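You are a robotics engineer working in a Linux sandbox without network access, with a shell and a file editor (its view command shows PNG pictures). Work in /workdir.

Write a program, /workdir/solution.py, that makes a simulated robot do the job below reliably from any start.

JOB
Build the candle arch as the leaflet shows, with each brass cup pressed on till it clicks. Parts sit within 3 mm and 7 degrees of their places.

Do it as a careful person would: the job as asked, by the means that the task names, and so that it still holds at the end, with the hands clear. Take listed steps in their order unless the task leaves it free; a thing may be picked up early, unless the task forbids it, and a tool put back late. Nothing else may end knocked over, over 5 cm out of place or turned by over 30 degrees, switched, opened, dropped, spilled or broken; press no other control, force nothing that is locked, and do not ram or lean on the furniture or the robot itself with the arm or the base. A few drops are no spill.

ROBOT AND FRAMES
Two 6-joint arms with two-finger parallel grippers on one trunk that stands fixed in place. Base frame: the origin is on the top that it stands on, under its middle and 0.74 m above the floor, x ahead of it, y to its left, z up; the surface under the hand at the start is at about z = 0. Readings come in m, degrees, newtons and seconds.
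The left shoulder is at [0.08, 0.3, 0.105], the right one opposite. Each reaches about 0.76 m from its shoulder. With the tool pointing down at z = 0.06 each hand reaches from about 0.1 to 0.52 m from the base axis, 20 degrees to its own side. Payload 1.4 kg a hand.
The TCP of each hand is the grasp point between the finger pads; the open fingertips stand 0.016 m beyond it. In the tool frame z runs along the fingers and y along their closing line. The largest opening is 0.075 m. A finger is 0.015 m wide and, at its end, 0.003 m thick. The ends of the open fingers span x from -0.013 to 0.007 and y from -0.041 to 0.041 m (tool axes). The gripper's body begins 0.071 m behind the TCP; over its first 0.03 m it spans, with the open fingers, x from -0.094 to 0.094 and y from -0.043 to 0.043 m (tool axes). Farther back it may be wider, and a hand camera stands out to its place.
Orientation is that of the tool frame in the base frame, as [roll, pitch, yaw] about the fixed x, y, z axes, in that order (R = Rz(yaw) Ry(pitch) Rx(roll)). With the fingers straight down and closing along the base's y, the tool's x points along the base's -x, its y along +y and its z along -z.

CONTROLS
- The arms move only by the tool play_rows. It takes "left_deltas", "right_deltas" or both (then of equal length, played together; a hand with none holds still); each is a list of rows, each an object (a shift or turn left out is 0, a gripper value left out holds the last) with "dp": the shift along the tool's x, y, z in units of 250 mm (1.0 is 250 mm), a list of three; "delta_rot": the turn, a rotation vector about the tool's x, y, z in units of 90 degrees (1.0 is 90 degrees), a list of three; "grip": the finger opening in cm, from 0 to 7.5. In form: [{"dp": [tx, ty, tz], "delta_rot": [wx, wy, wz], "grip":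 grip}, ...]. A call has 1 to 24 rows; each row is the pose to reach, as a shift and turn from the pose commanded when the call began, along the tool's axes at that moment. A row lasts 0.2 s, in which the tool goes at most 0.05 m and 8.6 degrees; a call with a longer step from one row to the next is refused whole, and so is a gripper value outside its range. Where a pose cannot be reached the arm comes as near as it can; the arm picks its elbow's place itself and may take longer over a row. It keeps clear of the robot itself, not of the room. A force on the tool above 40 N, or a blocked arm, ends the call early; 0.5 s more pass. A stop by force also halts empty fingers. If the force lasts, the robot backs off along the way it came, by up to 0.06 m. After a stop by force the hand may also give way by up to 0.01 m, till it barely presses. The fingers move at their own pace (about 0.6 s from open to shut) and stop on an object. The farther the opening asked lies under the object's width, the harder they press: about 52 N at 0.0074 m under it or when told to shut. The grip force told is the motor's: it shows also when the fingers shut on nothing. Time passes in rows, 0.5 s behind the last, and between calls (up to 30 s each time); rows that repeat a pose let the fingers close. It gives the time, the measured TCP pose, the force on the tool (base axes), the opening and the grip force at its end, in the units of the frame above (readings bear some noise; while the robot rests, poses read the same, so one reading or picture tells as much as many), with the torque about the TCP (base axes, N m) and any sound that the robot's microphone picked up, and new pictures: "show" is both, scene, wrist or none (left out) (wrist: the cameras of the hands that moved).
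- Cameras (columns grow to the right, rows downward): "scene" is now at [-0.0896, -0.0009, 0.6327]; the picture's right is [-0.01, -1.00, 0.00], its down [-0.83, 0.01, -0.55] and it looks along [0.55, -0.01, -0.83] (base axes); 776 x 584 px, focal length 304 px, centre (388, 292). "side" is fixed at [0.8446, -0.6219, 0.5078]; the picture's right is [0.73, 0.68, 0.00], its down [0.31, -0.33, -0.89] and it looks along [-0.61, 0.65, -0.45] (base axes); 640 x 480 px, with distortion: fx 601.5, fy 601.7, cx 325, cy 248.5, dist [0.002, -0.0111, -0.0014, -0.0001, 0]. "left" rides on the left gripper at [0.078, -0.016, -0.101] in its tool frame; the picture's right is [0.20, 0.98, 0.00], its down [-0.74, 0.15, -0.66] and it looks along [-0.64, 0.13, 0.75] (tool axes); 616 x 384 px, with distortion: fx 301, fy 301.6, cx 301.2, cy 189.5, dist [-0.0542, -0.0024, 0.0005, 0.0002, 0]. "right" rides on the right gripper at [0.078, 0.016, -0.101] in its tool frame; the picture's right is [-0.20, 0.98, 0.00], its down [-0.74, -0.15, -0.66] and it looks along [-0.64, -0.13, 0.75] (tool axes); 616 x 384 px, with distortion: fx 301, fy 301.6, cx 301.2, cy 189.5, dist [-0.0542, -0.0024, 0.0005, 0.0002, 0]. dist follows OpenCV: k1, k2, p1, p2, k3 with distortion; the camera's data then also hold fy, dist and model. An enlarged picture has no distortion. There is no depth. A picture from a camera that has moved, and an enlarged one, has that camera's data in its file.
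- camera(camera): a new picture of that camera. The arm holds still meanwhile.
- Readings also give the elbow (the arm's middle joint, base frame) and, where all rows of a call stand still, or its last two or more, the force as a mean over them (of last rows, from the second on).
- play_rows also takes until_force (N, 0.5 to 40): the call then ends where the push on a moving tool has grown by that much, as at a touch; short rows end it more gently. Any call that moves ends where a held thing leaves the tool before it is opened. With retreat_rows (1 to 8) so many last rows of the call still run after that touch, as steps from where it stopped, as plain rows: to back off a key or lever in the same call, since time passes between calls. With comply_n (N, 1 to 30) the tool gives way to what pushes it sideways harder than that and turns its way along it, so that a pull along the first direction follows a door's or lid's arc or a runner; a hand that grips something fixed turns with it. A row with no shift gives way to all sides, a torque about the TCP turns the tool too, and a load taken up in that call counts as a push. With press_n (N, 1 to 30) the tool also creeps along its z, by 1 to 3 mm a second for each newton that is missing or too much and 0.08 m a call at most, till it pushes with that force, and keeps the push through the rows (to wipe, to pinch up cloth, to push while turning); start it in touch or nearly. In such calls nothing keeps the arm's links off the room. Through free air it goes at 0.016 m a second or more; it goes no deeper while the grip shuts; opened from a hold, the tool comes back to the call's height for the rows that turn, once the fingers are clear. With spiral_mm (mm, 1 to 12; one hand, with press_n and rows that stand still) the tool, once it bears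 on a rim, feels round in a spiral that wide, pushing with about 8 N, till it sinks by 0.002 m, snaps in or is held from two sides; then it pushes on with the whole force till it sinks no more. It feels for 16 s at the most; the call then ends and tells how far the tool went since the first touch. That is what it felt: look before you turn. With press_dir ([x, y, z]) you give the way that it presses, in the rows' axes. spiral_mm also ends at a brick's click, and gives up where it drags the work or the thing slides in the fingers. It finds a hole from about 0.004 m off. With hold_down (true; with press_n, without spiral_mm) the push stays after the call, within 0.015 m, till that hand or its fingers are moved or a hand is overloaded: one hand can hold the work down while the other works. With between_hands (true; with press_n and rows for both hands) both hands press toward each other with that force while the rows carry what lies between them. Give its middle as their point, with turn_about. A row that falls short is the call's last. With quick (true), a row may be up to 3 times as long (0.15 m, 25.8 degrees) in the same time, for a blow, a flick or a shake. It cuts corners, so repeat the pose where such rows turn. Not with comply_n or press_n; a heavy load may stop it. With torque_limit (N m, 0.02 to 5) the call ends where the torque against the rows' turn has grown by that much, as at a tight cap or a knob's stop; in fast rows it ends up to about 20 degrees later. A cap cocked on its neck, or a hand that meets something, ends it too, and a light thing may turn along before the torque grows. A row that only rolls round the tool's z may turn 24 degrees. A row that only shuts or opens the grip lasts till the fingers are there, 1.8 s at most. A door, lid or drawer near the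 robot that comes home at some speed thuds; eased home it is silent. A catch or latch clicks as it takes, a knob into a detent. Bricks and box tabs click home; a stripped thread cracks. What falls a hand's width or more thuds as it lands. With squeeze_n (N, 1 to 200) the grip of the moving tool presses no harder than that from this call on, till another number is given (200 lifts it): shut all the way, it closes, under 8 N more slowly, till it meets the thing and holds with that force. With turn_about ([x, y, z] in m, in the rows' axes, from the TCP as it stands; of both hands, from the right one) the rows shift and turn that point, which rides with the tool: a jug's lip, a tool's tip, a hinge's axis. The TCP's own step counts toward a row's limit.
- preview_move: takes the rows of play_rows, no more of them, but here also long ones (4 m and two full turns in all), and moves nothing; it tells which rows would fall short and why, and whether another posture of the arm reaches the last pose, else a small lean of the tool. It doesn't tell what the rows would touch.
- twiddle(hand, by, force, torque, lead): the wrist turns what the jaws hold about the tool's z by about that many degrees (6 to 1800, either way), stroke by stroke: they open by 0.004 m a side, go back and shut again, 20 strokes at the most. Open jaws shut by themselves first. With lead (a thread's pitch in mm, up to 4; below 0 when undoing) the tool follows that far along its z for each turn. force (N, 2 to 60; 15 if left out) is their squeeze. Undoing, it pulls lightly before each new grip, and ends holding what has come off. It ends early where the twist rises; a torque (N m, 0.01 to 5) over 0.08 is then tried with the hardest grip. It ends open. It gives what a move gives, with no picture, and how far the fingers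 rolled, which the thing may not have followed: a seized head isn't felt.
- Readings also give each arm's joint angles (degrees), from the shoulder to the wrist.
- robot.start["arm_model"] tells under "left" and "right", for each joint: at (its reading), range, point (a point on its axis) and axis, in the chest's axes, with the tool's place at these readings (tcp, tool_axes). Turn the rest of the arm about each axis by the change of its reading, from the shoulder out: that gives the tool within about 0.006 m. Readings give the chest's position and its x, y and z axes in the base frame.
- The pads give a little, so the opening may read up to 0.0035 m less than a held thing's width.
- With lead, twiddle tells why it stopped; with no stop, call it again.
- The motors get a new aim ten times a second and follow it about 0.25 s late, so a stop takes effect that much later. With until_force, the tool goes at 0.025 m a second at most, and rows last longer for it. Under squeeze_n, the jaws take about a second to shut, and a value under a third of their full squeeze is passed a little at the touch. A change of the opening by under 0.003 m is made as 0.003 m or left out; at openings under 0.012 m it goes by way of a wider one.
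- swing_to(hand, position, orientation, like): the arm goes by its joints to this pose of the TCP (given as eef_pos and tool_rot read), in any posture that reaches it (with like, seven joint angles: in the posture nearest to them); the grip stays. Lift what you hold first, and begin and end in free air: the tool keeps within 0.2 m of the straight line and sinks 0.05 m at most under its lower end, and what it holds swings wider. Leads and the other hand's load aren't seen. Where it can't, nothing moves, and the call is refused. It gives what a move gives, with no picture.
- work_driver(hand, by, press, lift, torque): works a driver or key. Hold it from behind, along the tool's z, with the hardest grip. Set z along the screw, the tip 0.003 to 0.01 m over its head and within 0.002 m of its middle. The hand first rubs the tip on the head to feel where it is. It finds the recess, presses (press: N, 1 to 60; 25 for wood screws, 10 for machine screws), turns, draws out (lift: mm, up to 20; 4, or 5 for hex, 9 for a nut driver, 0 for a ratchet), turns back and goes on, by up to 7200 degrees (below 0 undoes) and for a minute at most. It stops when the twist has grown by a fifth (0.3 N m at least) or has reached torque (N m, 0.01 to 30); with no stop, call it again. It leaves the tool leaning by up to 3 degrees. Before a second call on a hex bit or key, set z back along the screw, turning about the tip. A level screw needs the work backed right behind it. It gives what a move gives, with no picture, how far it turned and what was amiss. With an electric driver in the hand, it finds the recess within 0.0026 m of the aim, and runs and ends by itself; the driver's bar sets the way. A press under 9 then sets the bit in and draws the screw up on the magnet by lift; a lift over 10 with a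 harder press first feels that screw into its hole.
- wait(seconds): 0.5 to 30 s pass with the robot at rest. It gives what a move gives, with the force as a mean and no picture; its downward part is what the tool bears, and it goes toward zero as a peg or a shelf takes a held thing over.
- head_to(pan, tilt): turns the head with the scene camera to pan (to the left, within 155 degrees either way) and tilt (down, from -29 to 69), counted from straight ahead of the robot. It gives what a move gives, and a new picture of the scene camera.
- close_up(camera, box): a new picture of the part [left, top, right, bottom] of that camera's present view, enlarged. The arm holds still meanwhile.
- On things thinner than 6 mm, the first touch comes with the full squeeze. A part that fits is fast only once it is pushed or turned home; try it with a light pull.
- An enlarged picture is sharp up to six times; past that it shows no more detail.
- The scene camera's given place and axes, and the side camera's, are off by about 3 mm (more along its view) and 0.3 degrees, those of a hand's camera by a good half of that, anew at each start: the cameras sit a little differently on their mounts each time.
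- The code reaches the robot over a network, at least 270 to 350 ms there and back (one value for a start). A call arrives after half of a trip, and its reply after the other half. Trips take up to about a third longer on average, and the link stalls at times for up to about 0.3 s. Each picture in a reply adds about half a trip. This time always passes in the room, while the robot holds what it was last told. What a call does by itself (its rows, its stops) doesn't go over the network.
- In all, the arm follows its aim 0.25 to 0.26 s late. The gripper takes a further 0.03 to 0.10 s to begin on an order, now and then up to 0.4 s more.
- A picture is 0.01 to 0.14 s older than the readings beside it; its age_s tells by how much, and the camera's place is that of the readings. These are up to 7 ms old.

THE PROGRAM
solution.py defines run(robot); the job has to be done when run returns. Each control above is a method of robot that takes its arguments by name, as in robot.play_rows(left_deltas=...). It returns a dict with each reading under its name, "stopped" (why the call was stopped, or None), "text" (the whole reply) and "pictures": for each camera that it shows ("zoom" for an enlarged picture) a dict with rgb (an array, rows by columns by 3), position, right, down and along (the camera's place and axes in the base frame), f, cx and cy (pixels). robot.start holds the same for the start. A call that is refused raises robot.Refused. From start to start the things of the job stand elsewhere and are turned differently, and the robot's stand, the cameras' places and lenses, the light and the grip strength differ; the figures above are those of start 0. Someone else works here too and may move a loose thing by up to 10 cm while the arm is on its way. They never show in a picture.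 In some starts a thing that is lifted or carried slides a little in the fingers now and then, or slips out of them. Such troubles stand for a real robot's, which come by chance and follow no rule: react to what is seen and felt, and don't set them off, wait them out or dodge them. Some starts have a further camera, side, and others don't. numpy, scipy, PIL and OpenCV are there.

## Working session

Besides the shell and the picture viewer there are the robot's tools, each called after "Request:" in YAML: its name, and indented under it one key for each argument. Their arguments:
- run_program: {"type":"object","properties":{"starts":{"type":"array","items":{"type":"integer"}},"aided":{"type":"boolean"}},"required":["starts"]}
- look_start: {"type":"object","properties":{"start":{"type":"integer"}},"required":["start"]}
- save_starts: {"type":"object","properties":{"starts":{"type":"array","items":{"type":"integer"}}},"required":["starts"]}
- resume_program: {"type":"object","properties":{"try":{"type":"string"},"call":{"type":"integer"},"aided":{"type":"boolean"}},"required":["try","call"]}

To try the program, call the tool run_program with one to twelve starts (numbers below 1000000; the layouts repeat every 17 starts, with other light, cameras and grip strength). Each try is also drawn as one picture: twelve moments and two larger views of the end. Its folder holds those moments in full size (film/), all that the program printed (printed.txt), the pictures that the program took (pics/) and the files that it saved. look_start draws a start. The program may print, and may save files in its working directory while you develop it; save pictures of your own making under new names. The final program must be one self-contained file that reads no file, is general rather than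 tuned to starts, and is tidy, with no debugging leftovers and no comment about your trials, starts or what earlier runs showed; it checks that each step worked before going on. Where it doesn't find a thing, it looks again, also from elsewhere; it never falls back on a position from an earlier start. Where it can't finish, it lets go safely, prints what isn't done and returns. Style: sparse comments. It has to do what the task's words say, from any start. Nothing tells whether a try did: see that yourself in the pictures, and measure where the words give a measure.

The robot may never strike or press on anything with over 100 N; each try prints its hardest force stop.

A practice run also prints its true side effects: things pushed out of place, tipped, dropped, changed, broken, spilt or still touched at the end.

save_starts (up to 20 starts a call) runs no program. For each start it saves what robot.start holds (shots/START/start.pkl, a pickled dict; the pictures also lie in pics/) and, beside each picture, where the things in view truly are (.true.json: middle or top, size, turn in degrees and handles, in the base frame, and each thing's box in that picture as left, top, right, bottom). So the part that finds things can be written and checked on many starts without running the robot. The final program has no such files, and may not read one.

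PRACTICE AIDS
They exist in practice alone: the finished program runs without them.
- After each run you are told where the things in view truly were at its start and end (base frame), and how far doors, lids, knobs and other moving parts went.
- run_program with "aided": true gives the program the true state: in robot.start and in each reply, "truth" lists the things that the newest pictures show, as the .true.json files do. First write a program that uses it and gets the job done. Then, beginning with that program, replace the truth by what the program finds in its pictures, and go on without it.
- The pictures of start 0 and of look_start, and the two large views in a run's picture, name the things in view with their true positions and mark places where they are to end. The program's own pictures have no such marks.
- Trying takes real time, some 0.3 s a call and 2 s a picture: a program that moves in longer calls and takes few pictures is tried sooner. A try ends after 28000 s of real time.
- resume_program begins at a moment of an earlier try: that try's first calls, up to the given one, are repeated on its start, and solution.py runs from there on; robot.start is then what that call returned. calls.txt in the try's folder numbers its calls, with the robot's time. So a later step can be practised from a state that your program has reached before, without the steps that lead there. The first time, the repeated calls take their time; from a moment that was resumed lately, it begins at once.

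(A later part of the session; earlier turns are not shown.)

```bash
cd /workdir; cat dev/src/60_world.py dev/src/70_plan.py
```

```text
# ---------------------------------------------------------------- finding things

def ring(length, width, z):
    points = block(0, 0, length, width, z)
    return points[(abs(points[:, 0]) > length / 2 - 1) | (abs(points[:, 1]) > width / 2 - 1)]


def on_leaflet(points):
    return carry(LEAFLET_LEAN @ shift(z=151) @ turn(Y, -90 * DEG), points)


TRAY_LOOKS = [('slate', 1, block(0, 0, 225, 195, 8)), ('wood', .7, ring(265, 235, 4))]
LOOKS = {FOOT: [('green', 1, block(0, 0, 290, 75, 28)), ('wood', 1, ring(345, 130, 12))],
         WOOD_TRAY: TRAY_LOOKS, CANDLE_TRAY: TRAY_LOOKS,
         LEAFLET: [('white', 1, on_leaflet(block(0, 0, 290, 413, 0))), ('white', 1, on_leaflet(ring(296, 419, 0))),
                   ('white', -1, on_leaflet(ring(320, 443, 0)))],
         BASKET: [('white', 1, ring(258, 160, 72)), ('yellow', 1, block(0, 0, 130, 70, 75)), ('white', -.5, ring(290, 192, 72)),
                  ('wood', -1, ring(258, 160, 72)), ('wood', .5, ring(290, 192, 72)), ('wood', -.5, ring(240, 145, 8))]}
REVERSED = {shape: shift(z=shape.height + (9 if shape in COLUMNS else -3)) @ turn(X, np.pi) for shape in (*COLUMNS, CANDLE)}
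NOWHERE = shift(-5000)
SPOTS = np.column_stack(grid(np.arange(-40, 660, 7.), np.arange(-760, 761, 7.), (10, 22, 40, 60)))
GOLD = 'brass', 'wall', 'bore', 'yellow'
ALIKE = {'brass': GOLD, 'yellow': GOLD, 'red': ('red',), 'white': ('white', 'beech') + GOLD}


def locate(view, template, apart):
    """The best place on the table for a template of (colour, weight, points), away from the given things."""
    back = inverse(view.pose)

    def score(where):
        pose = shift(where[:, 0], where[:, 1]) @ turn(Z, where[:, 2])
        to_camera, total = back @ pose, 0
        for colour, weight, points in template:
            uv = view.pixels(carry(to_camera, points))
            total = total + weight * np.where(view.shows(uv), view.looks(colour, uv), .5).mean(1)
        for thing in apart:
            inside = abs(carry(inverse(thing.pose) @ pose, template[0][2])[..., :2]) < thing.shape.solids[0][1][:2]
            total = total - 3 * inside.all(-1).mean(1)
        return total
    seeds = np.column_stack(grid(np.arange(140, 660, 20), np.arange(-840, 841, 20), np.arange(-90, 90, 12) * DEG))
    (x, y, yaw), value = climb(score, seeds, (9, 9, 5 * DEG))
    return shift(x, y) @ turn(Z, yaw), value


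def evidence(view, colour, known):
    """Per pixel: 1 in part-sized patches of the colour that no known thing explains, -2 for another colour in plain sight."""
    def widened(mask, size, how=cv2.MORPH_DILATE):
        return cv2.morphologyEx(mask.astype(np.uint8), how, np.ones((int(size * view.f / view.pose[2, 3] / 2) * 2 + 1,) * 2)) > 0
    drawing = Drawing(view, known)
    explained = drawing.mask(lambda thing, shown: shown in ALIKE[colour] + ('robot', 'other'))
    unsure = drawing.mask(lambda thing, shown: not thing.shape.flat) | (view.maps['white'] > .4)
    image = 3 * ramp(view.maps[colour].astype(np.float32), .1, .7) - 2
    unsure |= widened(image > 0, 18, cv2.MORPH_CLOSE) & (colour == 'red')
    image[unsure] = np.maximum(image[unsure], 0)
    image[widened(explained, 3)] = 0
    patches = (image > 0) & ~widened(widened(image > 0, 60, cv2.MORPH_OPEN), 60)
    image[(image > 0) & ~widened(patches, 4, cv2.MORPH_OPEN)] = 0
    u, v = np.meshgrid(*map(np.arange, view.size), sparse=True)
    x, y = (u - view.centre[0]) / view.f, (v - view.centre[1]) / view.f
    steep = -(x * view.pose[2, 0] + y * view.pose[2, 1] + view.pose[2, 2]) / np.sqrt(1 + x * x + y * y)
    return np.pad(image * ramp(steep, .35, .55), 1)


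def weigh(images, points):
    """The evidence of all views for each point."""
    total = 0
    for view, image in images.items():
        u, v = np.moveaxis(np.clip(view.project(points) + 1.5, 0, view.size + 1).astype(int), -1, 0)
        total = total + image[v, u]
    return total


def coverage(images, shape, poses):
    """The evidence within the outline of a shape at each pose, in proportion to the outline's area."""
    spread, points, total = np.cov(shape.skin.T), carry(poses, shape.skin), 0
    for view, image in images.items():
        ray = unit(np.einsum('nij,ni->nj', poses[:, :3, :3], point(view.pose) - point(poses)))
        area = np.sqrt(np.linalg.det(spread) * (ray @ np.linalg.inv(spread) * ray).sum(1))
        total = total + area * weigh({view: image}, points).mean(1)
    return total


class World:
    """What is known of the things on the table."""

    def __init__(self, arms):
        self.robot = [Thing(POLE, shift(40) @ turn(Y, -11.7 * DEG))] + [Thing(PLINTH, arm.home) for arm in arms]
        self.fixtures = {shape: Thing(shape, NOWHERE) for shape in LOOKS}
        self.parts = [Thing(shape, shift(x, y, TRAY_TOP), parent=self.fixtures[tray], sunk=tray.height - TRAY_TOP)
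                      for tray in STOCK for shape, (x, y) in STOCK[tray]]

    @property
    def things(self):
        return list(self.fixtures.values()) + self.parts

    def obstacles(self, without=None):
        return [thing for thing in self.things + self.robot if thing is not without]

    def forget(self, part):
        self.parts = [other for other in self.parts if other is not part]

    def missing(self):
        return [shape for shape, count in KIT.items() if sum(part.shape is shape for part in self.parts) < count]

    def surplus(self, part):
        return not part.parent and sum(other.shape is part.shape for other in self.parts) > KIT[part.shape]

    def wanted(self, colour):
        """The shapes to look for in a colour. Columns are alike, so any length is tried while one is missing."""
        if colour == 'red':
            return COLUMNS if sum(part.shape in COLUMNS for part in self.parts) < len(HOLES) else ()
        return [shape for shape in self.missing() if shape.colour == colour]

    def lost(self):
        return [thing for thing in self.fixtures.values() if thing.shape.flat and thing.base is NOWHERE]

    def floor(self, points):
        """The height of the table, tray or foot under each point."""
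        height = np.zeros(points.shape[:-1])
        for thing in self.fixtures.values():
            if thing.shape.flat:
                middle, half, _ = thing.shape.solids[0]
                over = (abs(carry(inverse(thing.pose), points)[..., :2]) < half[:2]).all(-1)
                height[over] = middle[2] + half[2]
        return height

    def resting(self, shape, where):
        """Poses of a part with its middle at (x, y) and turned by (heading, tilt, spin), let down on what is below."""
        x, y, yaw, tilt, spin = where.T
        pose = shift(x, y) @ turn(Z, yaw) @ turn(X, tilt) @ turn(Z, spin) @ shift(z=-shape.height / 2)
        points = carry(pose, shape.points[::1 + len(shape.points) // 130])
        return raised(pose, (self.floor(points) - points[..., 2]).max(-1))

    def sink(self, part):
        """Notes how deep a part stands in a hole."""
        rims = [carry(thing.pose, points).mean(0) - point(part.pose) for thing in self.things
                for colour, points in thing.shape.pieces if colour in ('hole', 'bore')]
        part.sunk = max([0] + [rim[2] for rim in rims if norm(rim[:2]) < 4 and rim[2] < 20 and lean(part.pose) < .2])

    def find_fixtures(self, scene, tiles):
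        """Finds the foot, trays, leaflet and basket. What stands in them goes with them."""
        found = []
        for shape, thing in self.fixtures.items():
            if shape.flat:
                places = [locate(scene, LOOKS[shape], found)[0]]
                if shape is WOOD_TRAY:
                    places.append(locate(scene, LOOKS[shape], found + [Thing(shape, places[0])])[0])
                poses = [thing.pose] + [place @ turn(Z, angle) for place in places for angle in (0, np.pi)]
                tried = [self.try_fixture(thing, pose, tiles) for pose in poses]
                print('fixture', shape.name, np.round([t[1] for t in tried], 2))  #dbg
                pose, score = max(tried, key=lambda entry: entry[1])
            else:
                pose, score = locate(scene, LOOKS[shape], found)
                print('fixture', shape.name, round(score, 2))  #dbg
                pose = pose @ LEAFLET_LEAN if shape is LEAFLET else pose
            thing.put(pose if score > .7 else NOWHERE, wobble(4, 0, 0, 1))
            found.append(thing)

    def try_fixture(self, thing, pose, views):
        thing.put(pose, wobble(6, 0, 0, 2))
        stock = [part for part in self.parts if part.parent is thing]
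        fit = Fit(views, [thing] + stock, [thing.error], self.things).refine(6, 3, 1.5)
        marks = fit.share(thing, colour='hole') + fit.share(thing, colour='beech') + sum(map(fit.share, stock)) / 4
        return thing.pose, marks + fit.share(thing)

    def find_parts(self, views, seats):
        """Adds the missing parts that the views show, loose or in the open seats. Gives the places that want a closer look."""
        doubtful, spots = [], np.vstack([SPOTS] + [point(seat.pose, z=seat.depth + 8) for seat in seats])
        for colour in ALIKE:
            promise, refusals = np.where(np.arange(len(spots)) < len(SPOTS), 1, 2), 0
            while refusals < 6 and (shapes := self.wanted(colour)):
                images = {view: evidence(view, colour, self.things) for view in views}
                weights = weigh(images, spots) * promise
                if weights.max() < .7:
                    break
                best = spots[weights.argmax()]
                blob = spots[(weights > .4 * weights.max()) & (norm(spots - best) < 50)]
                images = {view: images[view] for view in closest(views, best)}
                guesses = [guess for shape in shapes for guess in self.guesses(images, shape, blob)]
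                guesses += [(max(guess[0] for guess in guesses), seat.shape, raised(seat.pose, height), True) for seat in seats
                            for height in (0, 6) if seat.shape in shapes and norm((point(seat.pose) - best)[:2]) < 40]
                share, part = self.best_guess(images, guesses)
                filled = weigh(images, carry(part.pose, part.shape.skin[part.shape.skin[:, 2] > part.sunk])).mean() / len(images)
                print('   filled', round(filled, 2), len(images), best)  #dbg
                if share > .45 and filled > .15:
                    self.parts.append(part)
                else:
                    promise, refusals = promise * (norm((spots - best)[:, :2]) > 40), refusals + 1
                if filled > -.5 and (share < .55 or lean(part.pose) > .15):
                    doubtful.append(part.middle)
        return doubtful

    def guesses(self, images, shape, blob):
        """Poses in which a shape best fills a blob of colour: one for each way to rest, and some leaning."""
        for low, high in [(rest, rest) for rest in shape.rests] + [(.2, .8), (.6, 1.9)]:
            def poses(where):
                x, y, yaw, tilt, spin, lift = where.T
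                where = np.c_[x, y, yaw, np.clip(tilt, low, high), np.round(spin / np.pi * 2) * np.pi / 2]
                return raised(self.resting(shape, where), np.clip(lift, -6, 8) * (high > low))
            seeds = RANDOM.uniform((-15, -15, 0, low, 0, -4), (15, 15, 2 * np.pi, high, 1, 5), (700, 6))
            seeds[:, :2] += blob[RANDOM.choice(len(blob), 700), :2]
            where, value = climb(lambda where: coverage(images, shape, poses(where)), seeds, (5, 5, .4, .25, .2, 3), 7, 150, .7)
            yield value, shape, poses(where[None])[0], low == high

    def best_guess(self, images, guesses):
        """Fits the better guesses to the edges, both ways round, and jogs them while none fits well."""
        tried, best = [], max(guess[0] for guess in guesses)

        def attempt(shape, pose, stable):
            part = Thing(shape, pose, wobble(3, .7, 1, 6) if stable else wobble(4, 3, 10, 10))
            self.sink(part)
            fit = Fit(list(images), [part], [part.error], self.things).refine(5, 3, 2, 1.2, 1)
            share = fit.share() * .75 + fit.share(colour='beech' if shape.colour == 'red' else None) * .25
            points = carry(part.pose, shape.points)
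            buried = max(0, (self.floor(points) - points[:, 2]).max() - part.sunk - 1.5)
            tried.append(((fit.hits() - .3).sum() * (1 if stable else .85) / (1 + (buried / 3) ** 2), share, part))
            tried.sort(key=lambda entry: -entry[0])
            print('    fit', shape.name, part.middle.round(1), round(lean(part.pose) / DEG), round(heading(part.pose, Z) / DEG), round(fit.share(), 2), round(share, 2), round(buried, 1))  #dbg

        def both_ways(shape, pose, stable):
            attempt(shape, pose, stable)
            if lean(pose) > .3 and shape in REVERSED:
                attempt(shape, pose @ REVERSED[shape], stable)
        for value, *guess in sorted(guesses, key=lambda guess: -guess[0]):
            if not tried or value > best * (.7 if tried[0][1] > .65 else .25):
                both_ways(*guess)
        for _ in range(20):
            if not .25 < tried[0][1] < .58:
                break
            part = tried[RANDOM.integers(min(4, len(tried)))][2]
            middle = shift(z=part.shape.height / 2)
            jog = RANDOM.normal(size=6) * np.repeat([2, 8 / part.shape.size], 3)
            attempt(part.shape, nudged(part.pose @ middle, jog) @ inverse(middle), False)
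        if lean(tried[0][2].pose) > .3:
            both_ways(tried[0][2].shape, tried[0][2].pose, False)
        print('   BEST', tried[0][2].shape.name, tried[0][2].middle.round(1), round(lean(tried[0][2].pose) / DEG), [(round(t[1], 2), round(t[0], 1), round(lean(t[2].pose) / DEG)) for t in tried[:4]], len(tried))  #dbg
        return tried[0][1:]


def closest(views, at, count=6):
    """The views that show a place largest and from well above."""
    showing = [view for view in views if view.shows(view.project([at]), 10)[0]]
    return sorted(showing, key=lambda view: norm(point(view.pose) - at) ** 2 / (view.pose[2, 3] - at[2]) / view.f)[:count]


def calibrate(arm, views, marks, others):
    """Finds how the arm's readings are off, from its views of known things."""
    seen = []
    for view in views:
        posture = view.parent
        posture.zero = Unknown(*np.array([1, 1, 1, 3, 2, 4]) * DEG)
        fit = Fit([view], marks, [posture.zero], others).search(14, 7, 3)
        if fit.refine(5, 3, 2, 1.2).share() > .45:
            spread = fit.doubt(view) + np.diag([1, 1, 1, 2e-5, 2e-5, 2e-5])
            seen.append((view, view.pose, np.linalg.inv(np.linalg.cholesky(spread))))
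        posture.zero = arm.zero
    fit, misses = Fit([], [], [arm.zero, arm.stand.error, arm.mount]), np.zeros(len(seen))
    for _ in range(8 if seen else 0):
        weights = [white / (1 + miss / 4) for (_, _, white), miss in zip(seen, misses)]
        slope = np.vstack([weight @ fit.basis(view) for (view, _, _), weight in zip(seen, weights)])
        miss = np.hstack([weight @ offset(view.pose, pose) for (view, pose, _), weight in zip(seen, weights)])
        fit.step(np.linalg.solve(slope.T @ slope + np.eye(len(fit.free)), slope.T @ miss - fit.value()))
        misses = [norm(white @ offset(view.pose, pose)) for view, pose, white in seen]
    print('calibrate', arm.hand, len(views), np.round(misses, 1), (arm.zero.value / DEG).round(1), arm.stand.error.value[:3].round(1))  #dbg
    return [view for (view, _, _), miss in zip(seen, misses) if miss < 7]
# ---------------------------------------------------------------- planning

LIFT, SPARE, RELAY = 42, 12, 12


class Grasps:
    """The ways to hold a shape: poses of the tool in the part's frame, each for any of the shape's spins."""

    def __init__(self, world, arms, shape):
        choice, tilt, depth = grid(range(len(shape.grips)), np.arange(-172.5, 181, 7.5) * DEG, (10, 13))
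        height, width, spin = np.array(shape.grips, float)[choice].T
        pinch = shift(z=height) @ turn(Z, spin * DEG)
        tool = pinch @ turn(Y, -tilt) @ DOWN @ shift(1, 0, -depth)
        part = [Thing(shape, np.eye(4))]
        balls = carry_balls(tool, arms[0].hand_balls(width + SPARE))
        fits = (clearance(balls, part) > 1.5) & (clearance(balls[:, 2 * len(FINGER_BALLS):], part) > 8)
        self.world, self.arms, self.shape = world, arms, shape
        self.pinch, self.tool, self.width = pinch[fits], tool[fits], width[fits]
        self.cost = (.7 * choice + 5 * (spin > 0) + .5 * (depth > 10) + (np.sin(tilt) / .6) ** 2)[fits]
        self.back = np.maximum(35, shape.height - height + 24)[fits]

    def only(self, tool, width, back):
        self.tool, self.width, self.back, self.cost = tool[None], np.array([width]), np.array([back]), np.zeros(1)

    def table(self, pose, part=None, care=1):
        """For each arm and grasp of a part at this pose: the cost, and the tool's pose at the best spin.

        `care` weighs a short, steady reach and a clear view for the head camera.
        """
        tools = pose @ self.shape.spins @ self.tool[:, None]
        costs = np.array([self.costs(arm, tools, self.world.obstacles(part), care) for arm in self.arms])
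        return costs.min(2) + self.cost / 2, tools[np.arange(len(tools)), costs.argmin(2)]

    def costs(self, arm, tools, things, care):
        costs = np.full(tools.shape[:2], np.inf)
        g, s = np.nonzero(tools[..., 2, 2] < -.3)
        keep = arm.margin(arm.angles(tools[g, s])) > 1.5
        g, s = g[keep], s[keep]
        tool, back = tools[g, s], self.back[g]
        q = arm.angles(np.array([tool, tool @ shift(z=-back / 2), tool @ shift(z=-back), raised(tool, LIFT / 2), raised(tool, LIFT)]))
        margin = arm.margin(q).min(0)
        keep = margin > 1
        if keep.any():
            g, s, q, margin, tool = g[keep], s[keep], q[:, keep], margin[keep], tool[keep]
            room = np.minimum(arm.room(q[:3], arm.hand_balls(self.width[g] + SPARE / 2), things).min(0),
                              arm.room(q[3:], arm.hand_balls(self.width[g]), things).min(0))
            cost = 6 / margin + .6 * (q[0, :, 4] ** 2 + q[0, :, 5] ** 2 / 2) + (tool[:, 2, 1] / .3) ** 2
            cost += (np.maximum(0, abs(q[..., 2]).max(0) / DEG - 42) / 9) ** 2 + (np.maximum(0, 11 - room) / 2) ** 2
            cost += care * (2.5 * arm.screens(q[0]) + (outreach(q[0]) / 430) ** 4)
            for failed in arm.failures:
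                cost += 5 * np.exp(-(offset(tool, failed) ** 2 / np.repeat([20, 20 * DEG], 3) ** 2).sum(1))
            costs[g, s] = np.where(room > -2, cost, np.inf)
        return costs


class Planner:
    """Finds how to bring a part to a pose, if need be by putting it down and gripping anew. With no pose, any free spot will do."""

    def __init__(self, grasps, goal):
        self.grasps, self.world = grasps, grasps.world
        self.seat = None if goal is None else grasps.table(goal, care=5 if grasps.shape is CUP else 1)
        self.stops, self.rests = [], list(grasps.shape.rests)
        if goal is None:
            self.widen()

    def free_spots(self):
        spots = np.column_stack(grid(np.arange(150, 480, 20.), np.arange(-440, 441, 20.), [20], [0]))
        room = clearance(spots[:, None], self.world.obstacles(), 75) - abs(spots[:, 1]) / 25
        chosen = []
        for k in np.argsort(-room):
            if room[k] > 25 and len(chosen) < 10 and all(norm(spots[k] - spot) > 70 for spot in chosen):
                chosen.append(spots[k])
        return chosen

    def widen(self):
        """Adds the places where the part could be put down in one more way."""
        shape, tilt = self.grasps.shape, self.rests.pop(0)
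        yaws = np.arange(8 if tilt else 4 if len(shape.spins) == 2 else 1) * 45 * DEG
        for x, y, _, _ in self.free_spots():
            self.stops += map(self.grasps.table, self.world.resting(shape, np.array([(x, y, yaw, tilt, 0) for yaw in yaws])))

    def onward(self):
        """For each arm and grasp: what is left to pay, and the stop to go to next, or -1 for the goal."""
        stops = np.reshape([costs for costs, _ in self.stops], (-1, 2, len(self.grasps.cost)))
        if self.seat is None:
            return stops.min(0), stops.argmin(0)
        left = direct = self.seat[0]
        for _ in range(3):
            options = np.concatenate([[direct], stops + (stops + left).min((1, 2), keepdims=True) + RELAY])
            left = options.min(0)
        return left, options.argmin(0) - 1

    def best(self, first):
        """Given the cost of starting with each (part, arm, grasp): the best of them, and where it takes the part."""
        while True:
            left, stop = self.onward()
            total = first + left
            if not self.rests or total.min() < (4 if self.stops else 1.5) * RELAY:
                break
            self.widen()
        if not np.isfinite(total.min()):
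            raise Trouble(f'there is no way to bring a {self.grasps.shape.name} to its place')
        part, a, g = np.unravel_index(total.argmin(), total.shape)
        print('plan', self.grasps.shape.name, self.grasps.arms[a].hand, g, 'cost', total.min().round(1), 'relay' if stop[a, g] >= 0 else 'direct')  #dbg
        _, tools = self.stops[stop[a, g]] if stop[a, g] >= 0 else self.seat
        return part, a, g, stop[a, g] < 0, tools[a, g] @ inverse(self.grasps.tool[g])


def hoisted(q, angle):
    """The arm drawn up about its shoulder."""
    q = q - (0, angle, 0, 0, 0, 0)
    q[3] = max(q[3], min(q[3] + angle, 80 * DEG))
    return q


def overhead(q):
    return np.array([q[0], -10 * DEG, 0, 75 * DEG, 0, 0])


def legs(*corners):
    return np.vstack([np.linspace(a, b, count) for a, b, count in zip(corners, corners[1:], (10, 36, 10))])


def travel(arm, goal, things, anyway=False):
    """Takes the arm to the joint angles over all things, slowly where it is near them. Tells whether there was a free way."""
    arm.rebase()
    balls = arm.hand_balls(arm.gap)
    if arm.load:
        balls = np.vstack([balls, carry_balls(arm.in_hand, arm.load.shape.balls)])
    ups, downs = ([hoisted(q, angle * DEG) for angle in (0, 6, 13, 22, 35)] + [overhead(q)] for q in (arm.goal, goal))
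    paths = np.array([legs(arm.goal, up, down, goal) for up in ups for down in downs])
    room, tools = arm.room(paths, balls, things), arm.frames(paths)[-1]
    at, low = tools[..., :3, 3], carry(tools, balls[:, :3])[..., 2].min(-1)
    away = [at - at[:, :1], at - at[:, -1:]]
    wanted = np.minimum(30, np.minimum(room[:, :1] + norm(away[0]) / 5, room[:, -1:] + norm(away[1]) / 5))
    height = np.minimum(125, np.minimum(low[:, :1] + norm(away[0][..., :2]), low[:, -1:] + norm(away[1][..., :2])))
    cost = (wanted - room).max(1) + (height - low).max(1) / 8 + abs(np.diff(paths, axis=1)).sum((1, 2))
    cost += 100 * (arm.margin(paths).min(1) < min(0, arm.margin(arm.goal), arm.margin(goal)) - .1)
    k = cost.argmin()
    if room[k].min() < 8: print('    travel', arm.hand, k, room[k, [0, -1]].round(), room[k].min().round(), cost[k].round(1))  #dbg
    if room[k].min() < min(3, room[k, 0], room[k, -1]) - 3 and not anyway:
        return False
    arm.play(arm.paced(paths[k], np.clip(1.1 * room[k, 1:], 12, 40)))
    return True
```

```bash
cd /workdir; sed -n 1,270p dev/src/80_job.py
```

```text
# ---------------------------------------------------------------- the job

NUDGES = np.array([(0, 0), (0, 0), (2.5, 0), (-2.5, 0), (0, 2), (0, -2)])


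class Seat:
    """Where a part belongs: `depth` mm deep in the foot, or in the part of the seat below."""

    def __init__(self, shape, place, depth, below):
        self.shape, self.place, self.depth, self.below = shape, place, depth, below
        self.part, self.clicked, self.presses = None, False, 0

    @property
    def owner(self):
        return self.below.part if isinstance(self.below, Seat) else self.below

    @property
    def pose(self):
        return self.owner.pose @ self.place

    @property
    def wants_press(self):
        return self.shape is CUP and not self.clicked and self.presses < 4

    def take(self, part):
        """Takes a part for its own, if that stands in it."""
        local = inverse(self.pose) @ part.pose
        askew = len(self.shape.spins) == 2 and abs(local[1, 0]) > .15
        if part.shape is self.shape and norm(point(local)[:2]) < 3 and abs(local[2, 3]) < 2.8 and lean(local) < 6 * DEG and not askew:
            part.put(self.place, wobble(.3, .3, 1.2, 0), self.owner)
            part.sunk, self.part = self.depth * (self.shape is not CUP), part


def seats_on(foot):
    """The seats in the leaflet's order."""
    plates = [Seat(shape, shift(x, y, FOOT_TOP - 14), 14, foot) for shape, (x, y) in zip((STAR, HEART, HEART), SLOTS)]
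    columns = [Seat(shape, shift(x, y, FOOT_TOP - 16), 16, foot) for shape, (x, y) in zip((SHORT, SHORT, MEDIUM, MEDIUM, TALL), HOLES)]
    cups = [Seat(CUP, shift(z=seat.shape.height - 7), 7, seat) for seat in columns]
    return plates + columns + cups + [Seat(CANDLE, shift(z=SAUCER_TOP), 16.5, seat) for seat in cups]


def viewpoints(arm, target, wishes, things):
    """Joint angles for looking at the target from above all parts, near each wish of (bearing, tilt, roll)."""
    bearing, tilt, roll, distance = grid(range(-100, 101, 10), range(-20, 46, 8), range(-40, 41, 10), range(200, 420, 25))
    x, y, _ = target - point(arm.home)
    sight = point(arm.eye) + distance[:, None] * (arm.eye[:3, :3] @ unit(np.array([0, -.3, 1])))
    tool = shift(*target) @ turn(Z, np.arctan2(y, x) + bearing * DEG) @ turn(Y, -tilt * DEG) @ turn(X, roll * DEG)
    tool = tool @ DOWN @ shift(*-sight.T)
    q, balls = arm.angles(tool), arm.hand_balls(OPEN)
    free = np.flatnonzero((arm.margin(q) > 4) & (carry(tool, balls[:, :3])[..., 2].min(1) > 145))
    free = free[arm.room(q[free], balls, things) > 35] if len(free) else free
    costs = [(bearing - b) ** 2 / 400 + ((tilt - t) ** 2 + (roll - r) ** 2) / 144 + (distance - 230) ** 2 / 1600 for b, t, r in wishes]
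    return [q[k] for k in dict.fromkeys(free[cost[free].argmin()] for cost in costs if len(free))]


class Job:
    def __init__(self, robot):
        self.robot = robot
        self.arms = [Arm(robot, 'left', 1), Arm(robot, 'right', -1)]
        self.world = World(self.arms)
        self.foot = self.world.fixtures[FOOT]
        self.seats = seats_on(self.foot)
        self.head, self.scene = wobble(3.5, 5, .35, .35), None
        self.calibrated, self.attempt = False, None

    def loose(self):
        seated = [seat.part for seat in self.seats]
        return [part for part in self.world.parts if part not in seated]

    def go(self, arm, q):
        for other in self.arms:
            if other is not arm:
                self.park(other)
        return travel(arm, q, self.world.obstacles())

    def approach(self, arm, tool, near):
        """Takes the arm near a pose for its tool. If the step fails, that pose will be shunned."""
        self.attempt, q = (arm, tool), arm.angles(near)
        if arm.margin(q) < -1 or not self.go(arm, q):
            raise Trouble(f'the {arm.hand} arm finds no free way')

    def park(self, arm):
        """Takes an arm out of the way, but with a load not off the table."""
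        q = overhead([80 * DEG * arm.side]) if arm.load else arm.parked
        if not self.scene:
            arm.play(arm.paced(legs(arm.goal, overhead(arm.goal), q, q)))
        elif abs(arm.read - q).max() > 12 * DEG:
            travel(arm, q, self.world.obstacles(), anyway=True)

    # ------------------------------------------------------------ looking

    def head_view(self, picture):
        cover = self.world.robot + [limb for arm in self.arms for limb in arm.body]
        return View(picture, np.eye(4), Unknown(0, 0, 3, .08 * DEG, .08 * DEG, 0), Body(camera_pose(picture), self.head), cover)

    def zoom(self, at, half):
        """The head camera's view around a place, enlarged."""
        half = half * self.scene.size / self.scene.size[0]
        middle = np.clip(self.scene.project([at])[0], half, self.scene.size - half)
        box = np.r_[middle - half, middle + half].astype(int).tolist()
        return self.head_view(self.robot.close_up(camera='scene', box=box)['pictures']['zoom'])

    def scan(self):
        """Finds the fixtures with the head camera, if need be from other angles. Gives enlarged views of the table."""
        for arm in self.arms:
            self.park(arm)
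        tiles = []
        for pan, tilt in (0, 57), (25, 52), (-25, 52), (0, 62):
            self.scene = self.head_view(self.robot.head_to(pan=pan, tilt=tilt)['pictures']['scene'])
            tiles += [self.zoom((270, y, 20), .38 * self.scene.f) for y in (400, 0, -400)]
            self.world.find_fixtures(self.scene, tiles)
            if not pan and not self.world.lost():
                return tiles
        if self.foot in self.world.lost():
            raise Trouble('the foot cannot be found')
        return tiles

    def hand_views(self, arm, target, wishes):
        arm.opening = OPEN
        return [arm.look() for q in viewpoints(arm, target, wishes, self.world.obstacles()) if self.go(arm, q)]

    def views_of(self, at, wishes):
        return self.hand_views(self.arms[int(at[1] < 0)], at, wishes)

    def survey(self):
        """Finds all things and how each arm's readings are off."""
        world, views = self.world, self.scan()
        marks = [thing for thing in world.fixtures.values() if thing.shape.flat and thing not in world.lost()]
        unknowns, fingers = [self.head] + [thing.error for thing in marks], []
        Fit(views, marks + world.parts, unknowns, world.things).refine(2, 1)
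        for arm in self.arms:
            tray = min(marks[1:] or marks, key=lambda thing: norm(thing.middle - point(arm.home)))
            side = arm.side
            seen = self.hand_views(arm, tray.middle, [(70 * side, 5, 0), (0, 0, 0), (-70 * side, 5, 0)])
            seen += self.hand_views(arm, self.foot.middle, [(-70 * side, 5, -20), (0, 30, 0), (20, 0, 25), (75 * side, 5, 0)])
            seen = calibrate(arm, seen, marks + world.parts, world.things)
            if len(seen) < 3:
                raise Trouble(f'the {arm.hand} camera does not show what is expected')
            views += seen
            unknowns += [unknown for view in seen for unknown in view.unknowns]
            fingers += [finger for view in seen for finger in view.cover[:2]]
        fit = Fit(views, marks + world.parts + fingers, unknowns, world.things).refine(3, 2, 1.2, .8)
        print('stock', np.round([fit.share(part) for part in world.parts], 2))  #dbg
        world.parts = [part for part in world.parts if not fit.denies(part) and part.parent in marks]
        self.calibrated = True
        self.search(views, sure=True)

    def review(self):
        """Checks that all things are where they are thought to be, and finds those that are not."""
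        world, views = self.world, self.scan()

        def denied(part):
            fit = Fit(closest(views, part.middle), [part], [part.error], world.things).refine(2.5, 1.5)
            print('review', part.shape.name, part.middle.round(), [(round(fit.share(part, view), 2), len(fit.hits(part, view))) for view in fit.views])  #dbg
            return fit.denies(part)
        for part in list(world.parts):
            if not part.parent:
                part.expect(wobble(1.5, 0, 0, 2))
            if part.parent in world.lost():
                world.forget(part)
            elif denied(part):
                views += self.placed(self.views_of(part.middle, [(0, 0, 0)]))
                if denied(part):
                    world.forget(part)
        for seat in self.seats:
            if seat.part not in world.parts or seat.owner is None:
                world.forget(seat.part)
                seat.part = None
        self.search(views, sure=False)

    def placed(self, views):
        """Corrects the poses of hand views by the fixtures in them."""
        marks = [thing for thing in self.world.fixtures.values() if thing.shape.flat]
        for view in views:
            Fit([view], marks, [view.parent.error], self.world.things).refine(4, 2, 1)
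        return views

    def search(self, views, sure):
        """Finds the missing parts, looking closer at doubtful ones, and all over the table if need be."""
        world, sweep = self.world, [np.array([x, y, 15.]) for y in (-480, -240, 0, 240, 480) for x in (150, 420)]
        known, looked, views = list(world.parts), [], views + [self.scene]
        for _ in range(5):
            doubtful = self.find(views)
            doubtful += [part.middle for part in self.loose() if part not in known and not sure or world.surplus(part)]
            targets = [at for k, at in enumerate(doubtful) if all(norm(at - other) > 30 for other in looked + doubtful[:k])]
            wishes = [(-45, 0, 0), (45, 0, 0)]
            if not targets and world.missing():
                targets, sweep, wishes = sweep, [], [(0, 0, 0)]
            print('search: missing', [shape.name for shape in world.missing()], 'looks at', np.round(targets).tolist())  #dbg
            if not targets:
                return
            for at in sorted(targets, key=lambda at: at[1]):
                views += self.placed(self.views_of(at, wishes))
            looked += targets if len(wishes) > 1 else []
            for part in self.loose():
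                if world.surplus(part) or part not in known and any(norm(part.middle - at) < 30 for at in targets):
                    world.forget(part)
        self.find(views)

    def find(self, views):
        """Adds the missing parts that the views show, to their seats if they stand in them. Gives the doubtful places."""
        def empty():
            return [seat for seat in self.seats if seat.owner and not seat.part]
        seats = empty()
        doubtful = self.world.find_parts(views, seats)
        for seat in seats:
            for part in self.loose():
                seat.take(part)
        return doubtful if empty() == seats else self.find(views)

    def align(self, arm, at, part=None, errors=()):
        """Fits a part and what stands around a place to a view from the hand and one from the head.

        The part is sought with the first of the errors; with the second only if that fits clearly better.
        """
        world, views = self.world, [arm.look(), self.zoom(at, 72)]
        things = [thing for thing in world.things if thing is not part and thing.shape.colour != 'other'
                  and norm(thing.middle - at) < 100 + thing.shape.size]
        for thing in things:
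            if not thing.parent:
                thing.expect(wobble(1.5, 0, 0, .4))
        unknowns = [arm.posture.error, views[1].error] + [unknown for thing in things for unknown in thing.unknowns]
        Fit(views, things, unknowns, world.things + [part] * bool(part)).refine(4, 2.5)
        if part:
            body, (near, far) = arm.hold if part is arm.load else part, errors
            body.expect(near)
            fit = Fit(views, [part], [near], world.things).refine(4, 2.5, 1.5, 1)
            close, in_both = fit.share(), all(len(fit.hits(view=view)) > 15 for view in views)
            body.error = far
            wide = Fit(views, [part], [far], world.things).search(5, 2.5).refine(3, 2, 1.5, 1).share()
            print('  near', round(close, 2), (near.value / (1, 1, 1, DEG, DEG, DEG)).round(1), 'far', round(wide, 2), (far.value / (1, 1, 1, DEG, DEG, DEG)).round(1))  #dbg
            if wide < close + (.05 if in_both else .2):
                body.error = near
            things, unknowns = things + [part], unknowns + [body.error]
        fit = Fit(views, things, unknowns, world.things).refine(1.5, 1, .7)
        if hasattr(self.robot, 'snap'): self.robot.snap(self, arm, fit, part)  #dbg
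        if part and part.shape in COLUMNS:
            other = Thing(part.shape, part.local @ REVERSED[part.shape], parent=part.parent, sunk=max(0, part.sunk - 9))
            pegs = Fit(views, [other], [], [thing for thing in world.things if thing is not part]).refine(1).share(colour='beech')
            if pegs > max(.45, fit.share(part, colour='beech') + .15):
                part.put(other.base, parent=part.parent)
                raise Trouble('a column is the other way round')
        return fit

    def check_hold(self, arm, at):
        """Sees how the held part sits in the fingers, also after it has slid."""
        spin = .8 * DEG * (len(arm.load.shape.spins) == 2)
        return self.align(arm, at, arm.load, (Unknown(2, .6, 2.5, .8 * DEG, 3 * DEG, spin), Unknown(3.5, .6, 7, .8 * DEG, 10 * DEG, spin)))

    # ------------------------------------------------------------ handling

    def seize(self, arm, part, tool, width, back):
        """Shuts the fingers on a part. Gives the tool's pose for that, as the last look has it."""
        name, grasp, arm.width, arm.back = part.shape.name, inverse(part.pose) @ tool, width, back
        spares = np.linspace(SPARE / 2, SPARE, 4)
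        q = arm.angles(tool @ shift(z=[[0], [-back / 2]]))
        room = arm.room(np.repeat(q, 4, 1), arm.hand_balls(width + spares), self.world.obstacles(part)).min(0)
        arm.opening = width + spares[(np.minimum(room, spares / 2) + spares / 100).argmax()]
        self.approach(arm, tool, tool @ shift(z=-back))
        before = part.middle  #dbg
        if part in self.loose():
            spin = len(part.shape.spins) == 2 or lean(part.pose) > .15
            fit = self.align(arm, part.middle, part, (wobble(1.5, .5, 1, 3 * spin), wobble(6, 1, 3, 12 * spin)))
        else:
            fit = self.align(arm, part.middle)
        print('seize', name, part.middle.round(1), 'moved', (part.middle - before).round(1), 'share', [round(fit.share(part, view), 2) for view in fit.views], 'q', (arm.read / DEG).round(), 'open', arm.opening - width)  #dbg
        if fit.denies(part):
            self.world.forget(part)
            raise Trouble(f'the {name} is not where it was')
        tool = part.pose @ grasp
```

```bash
cd /workdir; sed -n 271,520p dev/src/80_job.py; cat dev/wrapper.py dev/build.py
```

```text
        arm.settle(tool @ shift(z=-back), 1.5)
        if arm.glide(tool @ shift(z=-6), 5, until_force=16) and norm(offset(arm.tool, tool)[:3]) > 11:
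            raise Trouble(f'the fingers met something on the way to the {name}')
        arm.settle(tool, 1.2)
        reached = arm.tool
        arm.grip(0)
        print('  gap', round(arm.gap, 1), 'miss', point(inverse(reached) @ tool).round(1), 'force', arm.force)  #dbg
        if abs(arm.gap + 1.6 - width) > 2.5:
            self.world.forget(part)
            raise Trouble(f'the fingers missed the {name}')
        return point(inverse(reached) @ tool)

    def pick(self, arm, part, grasps, g, tool):
        x, _, z = self.seize(arm, part, tool, grasps.width[g], grasps.back[g])
        self.world.forget(part)
        pinch = Body(shift(x, 0, z) @ inverse(grasps.tool[g]) @ grasps.pinch[g], parent=arm.posture)
        arm.hold = Body(np.eye(4), parent=pinch)
        arm.load = Thing(part.shape, inverse(grasps.pinch[g]), parent=arm.hold)
        arm.rise(LIFT)

    def let_go(self, arm):
        """Opens the fingers and draws them back."""
        arm.load = None
        arm.grip(arm.width + 4)
        arm.grip(arm.width + SPARE)
        arm.rebase()
        away = arm.tool @ shift(z=-arm.back)
        if arm.margin(arm.angles(away)) > -1:
            arm.glide(away)
        else:
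            arm.rise(LIFT)

    def leave(self, arm, pose, sunk=0):
        """Lets go of the held part, and sees how it has come to rest near that pose."""
        part = Thing(arm.load.shape, pose, sunk=sunk)
        self.world.parts.append(part)
        self.let_go(arm)
        spin = len(part.shape.spins) == 2 or lean(pose) > .15
        fit = self.align(arm, part.middle, part, (wobble(1, 1.5, 2, 2 * spin), wobble(3, 4, 6, 8 * spin)))
        print('  left', [round(fit.share(part, view), 2) for view in fit.views], round(fit.share(part, colour='beech'), 2), (part.error.value / (1, 1, 1, DEG, DEG, DEG)).round(1), 'foot', self.foot.error.value[:2].round(1))  #dbg
        if fit.denies(part):
            self.world.forget(part)
            raise Trouble(f'the {part.shape.name} did not stay where it was put')
        if part.shape in COLUMNS and sunk:
            def support(shape):
                column = Thing(shape, part.pose, sunk=sunk)
                others = [thing for thing in self.world.things if thing is not part]
                return (Fit(fit.views, [column], [], others).refine(1).hits() - .3).sum() + 8 * (shape is part.shape)
            print('  lengths', [round(support(shape)) for shape in COLUMNS])  #dbg
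            part.shape = max(COLUMNS, key=support)
        return part

    def insert(self, arm, seat, spin):
        name = seat.shape.name

        def over(height, ahead=0, aside=0):
            sight = turn(Z, heading(inverse(seat.pose) @ arm.tool @ arm.eye, Z))
            return seat.pose @ shift(*point(sight, ahead, aside, height)) @ spin @ inverse(arm.in_hand)

        def height():
            return point(inverse(seat.pose) @ arm.tool @ arm.in_hand)[2]

        def aim():
            fit = self.check_hold(arm, point(seat.pose, z=seat.depth + 20))
            print('aim', name, 'share', [[round(fit.share(t, view), 2) for view in fit.views] for t in (arm.load, seat.owner, self.foot)], 'hold', (arm.hold.error.value / (1, 1, 1, DEG, DEG, DEG)).round(1), 'foot', self.foot.error.value[:2].round(1), 'at', point(inverse(seat.pose) @ arm.tool @ arm.in_hand).round(1), 'q', (arm.read / DEG).round())  #dbg
            for thing in (seat.owner, arm.load):
                if fit.denies(thing):
                    raise Trouble(f'the {thing.shape.name} is not where it was')
            q = arm.angles(np.array([over(0), over(seat.depth)]))
            if arm.margin(q).min() < -.5 or arm.room(q, arm.hand_balls(arm.width), self.world.obstacles()).min() < -3:
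                raise Trouble(f'the {name} sits badly in the fingers')

        def lower(goal, force, pace=1.5):
            stopped = arm.glide(raised(arm.frames(arm.goal)[-1], goal - height()), pace, until_force=force)
            print('  lowered', goal, force, stopped, point(inverse(seat.pose) @ arm.tool @ arm.in_hand).round(1), arm.force)  #dbg
            return stopped

        def goes_in(attempt):
            arm.rebase()
            if seat.shape is CUP:
                for _ in range(3):
                    if height() < 4 or lower(2, 3.5 + .7 * attempt, 1):
                        break
                if height() < 5.2:
                    lower(-1.5, 4, 1)
                return height() < 4
            for force in (5, 9):
                if height() > seat.depth - 4:
                    lower(seat.depth - 7, force)
            for force in (7, 10):
                if seat.depth - 4 > height() > 1.5:
                    lower(-4, force, 2.5)
            return height() < 6
        self.approach(arm, over(0), over(LIFT))
        aim()
        for attempt, nudge in enumerate(NUDGES * (.6 if seat.shape is CUP else 1)):
            arm.settle(over(seat.depth + 9), 1.2)
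            aim()
            arm.settle(over(seat.depth + 3, *nudge), .7)
            print('  above', point(inverse(seat.pose) @ arm.tool @ arm.in_hand).round(1), arm.force)  #dbg
            if goes_in(attempt):
                break
            arm.rise(seat.depth + 9 - height())
        else:
            raise Trouble(f'the {name} does not go in')
        seat.clicked, seat.presses, arm.clicked = False, 0, False
        part = self.leave(arm, seat.pose @ spin, seat.depth * (seat.shape is not CUP))
        seat.take(part)
        if not seat.part:
            self.world.forget(part)
            raise Trouble(f'the {name} does not sit right')
        seat.clicked = arm.clicked

    def fasten(self, seat):
        """Grips a cup on its peg, with the fingertips just over its saucer, and presses until it clicks."""
        grasps = Grasps(self.world, self.arms, CUP)
        costs, tools = grasps.table(seat.part.pose, seat.part)
        costs[:, grasps.pinch[:, 2, 3] < SAUCER_TOP] = np.inf
        a, g = np.unravel_index(costs.argmin(), costs.shape)
        if not np.isfinite(costs[a, g]):
            raise Trouble('a cup is out of reach')
        arm, tips = self.arms[a], carry(grasps.tool[g], FINGER_ENDS)[:, 2].min()
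        arm.clicked = False
        try:
            self.seize(arm, seat.part, raised(tools[a, g], SAUCER_TOP + 3.2 - tips), grasps.width[g], grasps.back[g])
            start = arm.tool
            for force in range(12, 61, 6):
                if arm.clicked or abs(arm.force[2]) > 33 + 4 * seat.presses or norm(offset(start, arm.tool)[:2]) > 6:
                    break
                arm.press(force, point(seat.pose))
                print('  press', force, offset(start, arm.tool)[:3].round(1), arm.force)  #dbg
            arm.press(0, point(seat.pose))
            self.let_go(arm)
        finally:
            seat.clicked, seat.presses = arm.clicked, seat.presses + 1
        if seat.wants_press:
            raise Trouble('a cup did not click')

    def put_down(self, arm, pose):
        tool = pose @ inverse(arm.in_hand)
        height = next((height for height in (100, 70) if arm.margin(arm.angles(raised(tool, height))) > 1), LIFT)
        self.approach(arm, tool, raised(tool, height))
        seen = not self.check_hold(arm, point(raised(pose, height), z=20)).denies(arm.load)
        tool = pose @ inverse(arm.in_hand)
        if arm.margin(arm.angles(tool)) < -1:
            raise Trouble(f'the {arm.load.shape.name} sits badly in the fingers')
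        if not arm.glide(raised(tool, 10 if seen else LIFT), 5, until_force=14):
            arm.glide(raised(tool, -6), 1.5, until_force=4)
        print('put down', (offset(pose, arm.tool @ arm.in_hand) / (1, 1, 1, DEG, DEG, DEG)).round(1), point(pose).round(), round(lean(pose) / DEG), arm.force)  #dbg
        return self.leave(arm, pose)

    def move(self, parts, seat=None):
        """Brings the handiest of the parts into the seat, or else to a free spot."""
        grasps = Grasps(self.world, self.arms, parts[0].shape)
        goal = seat and seat.pose
        planner = Planner(grasps, goal)
        for _ in range(4):
            costs, tools = zip(*(grasps.table(part.pose, part) for part in parts))
            k, a, g, direct, pose = planner.best(np.array(costs))
            self.pick(self.arms[a], parts[k], grasps, g, tools[k][a, g])
            if direct:
                return self.insert(self.arms[a], seat, inverse(goal) @ pose)
            parts = [self.put_down(self.arms[a], pose)]
            if not seat:
                return
        raise Trouble(f'the {seat.shape.name} cannot be gripped as its seat needs')

    def free_hands(self):
        """Lifts the hands clear, and puts down what they still hold."""
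        reading = self.robot.wait(seconds=1.5)
        for arm in self.arms:
            arm.reading = reading
            arm.rebase()
            if arm.load and arm.gap < arm.width - 6:
                arm.load = None
            if not arm.load and not arm.opening:
                arm.grip(arm.gap + SPARE)
            if self.scene and arm.tool[2, 3] < 220 and abs(arm.read[0]) < 120 * DEG:
                arm.rise(LIFT)
        for a, arm in enumerate(self.arms):
            if arm.load:
                self.scan()
                grasps = Grasps(self.world, self.arms, arm.load.shape)
                grasps.only(inverse(arm.in_hand), arm.width, arm.back)
                first = np.where(np.arange(2) == a, 0, np.inf)[None, :, None]
                self.put_down(arm, Planner(grasps, None).best(first)[-1])

    def assemble(self):
        for seat in self.seats:
            if not seat.part:
                for part in self.loose():
                    if (abs(point(inverse(self.foot.pose), *part.middle)[:2]) < FOOT.solids[0][1][:2]).all():
                        self.move([part], seat if part.shape is seat.shape and not seat.part else None)
            if not seat.part:
                parts = [part for part in self.loose() if part.shape is seat.shape]
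                if not parts:
                    raise Trouble(f'a {seat.shape.name} cannot be found')
                self.move(parts, seat)
            if seat.wants_press:
                self.fasten(seat)

    def left_to_do(self):
        return [f'{"pressing" if seat.part else "placing"} a {seat.shape.name}' for seat in self.seats
                if not seat.part or seat.shape is CUP and not seat.clicked]

    def build(self):
        """Works on, with a fresh look after each trouble, until the arch is seen complete or nothing gets any further."""
        least, setbacks = len(self.seats), 0
        while setbacks < 8:
            try:
                self.free_hands()
                self.review() if self.calibrated else self.survey()
                if all(seat.part and not seat.wants_press for seat in self.seats):
                    return
                self.assemble()
            except Trouble as trouble:
                print(f'Trying again, since {trouble}.')
                if self.attempt:
                    self.attempt[0].failures.append(self.attempt[1])
            left, self.attempt = len(self.left_to_do()), None
            least, setbacks = min(least, left), 0 if left < least else setbacks + 1

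    def finish(self):
        """Leaves both hands empty and out of the way."""
        with suppress(Trouble):
            self.free_hands()
        for arm in self.arms:
            if arm.load:
                with suppress(Trouble):
                    arm.rebase()
                    arm.glide(raised(arm.tool, -carry(arm.tool @ arm.in_hand, arm.load.shape.points)[:, 2].min()), 5, until_force=6)
            with suppress(Trouble):
                if arm.load:
                    self.let_go(arm)
                self.park(arm)


def run(robot):
    job = Job(robot)
    job.build()
    job.finish()
    print('Not done: ' + ', '.join(job.left_to_do()) if job.left_to_do() else 'The candle arch is built.')
import sys,traceback
sys.path.insert(0,'/workdir/dev')
import arch,rec2
def run(robot):
    dev=rec2.start(robot)
    try: arch.run(dev)
    except Exception:
        t=traceback.format_exc();open('crash.txt','w').write(t);print('CRASH',dev.n,*[l for l in t.splitlines() if '^^' not in l][-3:],sep='\n')
import glob,sys
src='\n\n'.join(open(f).read().rstrip('\n')+'\n' for f in sorted(glob.glob('/workdir/dev/src/*.py')))
open('/workdir/dev/arch.py','w').write(src)
if 'final' in sys.argv:
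    src=''.join(l for l in src.splitlines(True) if '#dbg' not in l)
    open('/workdir/solution.py','w').write(src)
print(src.count('\n'),'lines')
```

```bash
cd /workdir; ls runs | tail -8; grep -n "Trying again" runs/032_*/dbg.txt; awk '/Trying again, since the cup does not/{print NR}' runs/032_start187/dbg.txt
```

```text
030_start182
031_start153
032_start187
032_start188
032_start193
032_start196
032_start197
032_start203
runs/032_start187/dbg.txt:349:c410 Trying again, since the cup does not go in.
runs/032_start188/dbg.txt:244:c233 Trying again, since the tall column left the fingers.
runs/032_start193/dbg.txt:265:c299 Trying again, since the cup is not where it was.
349
```

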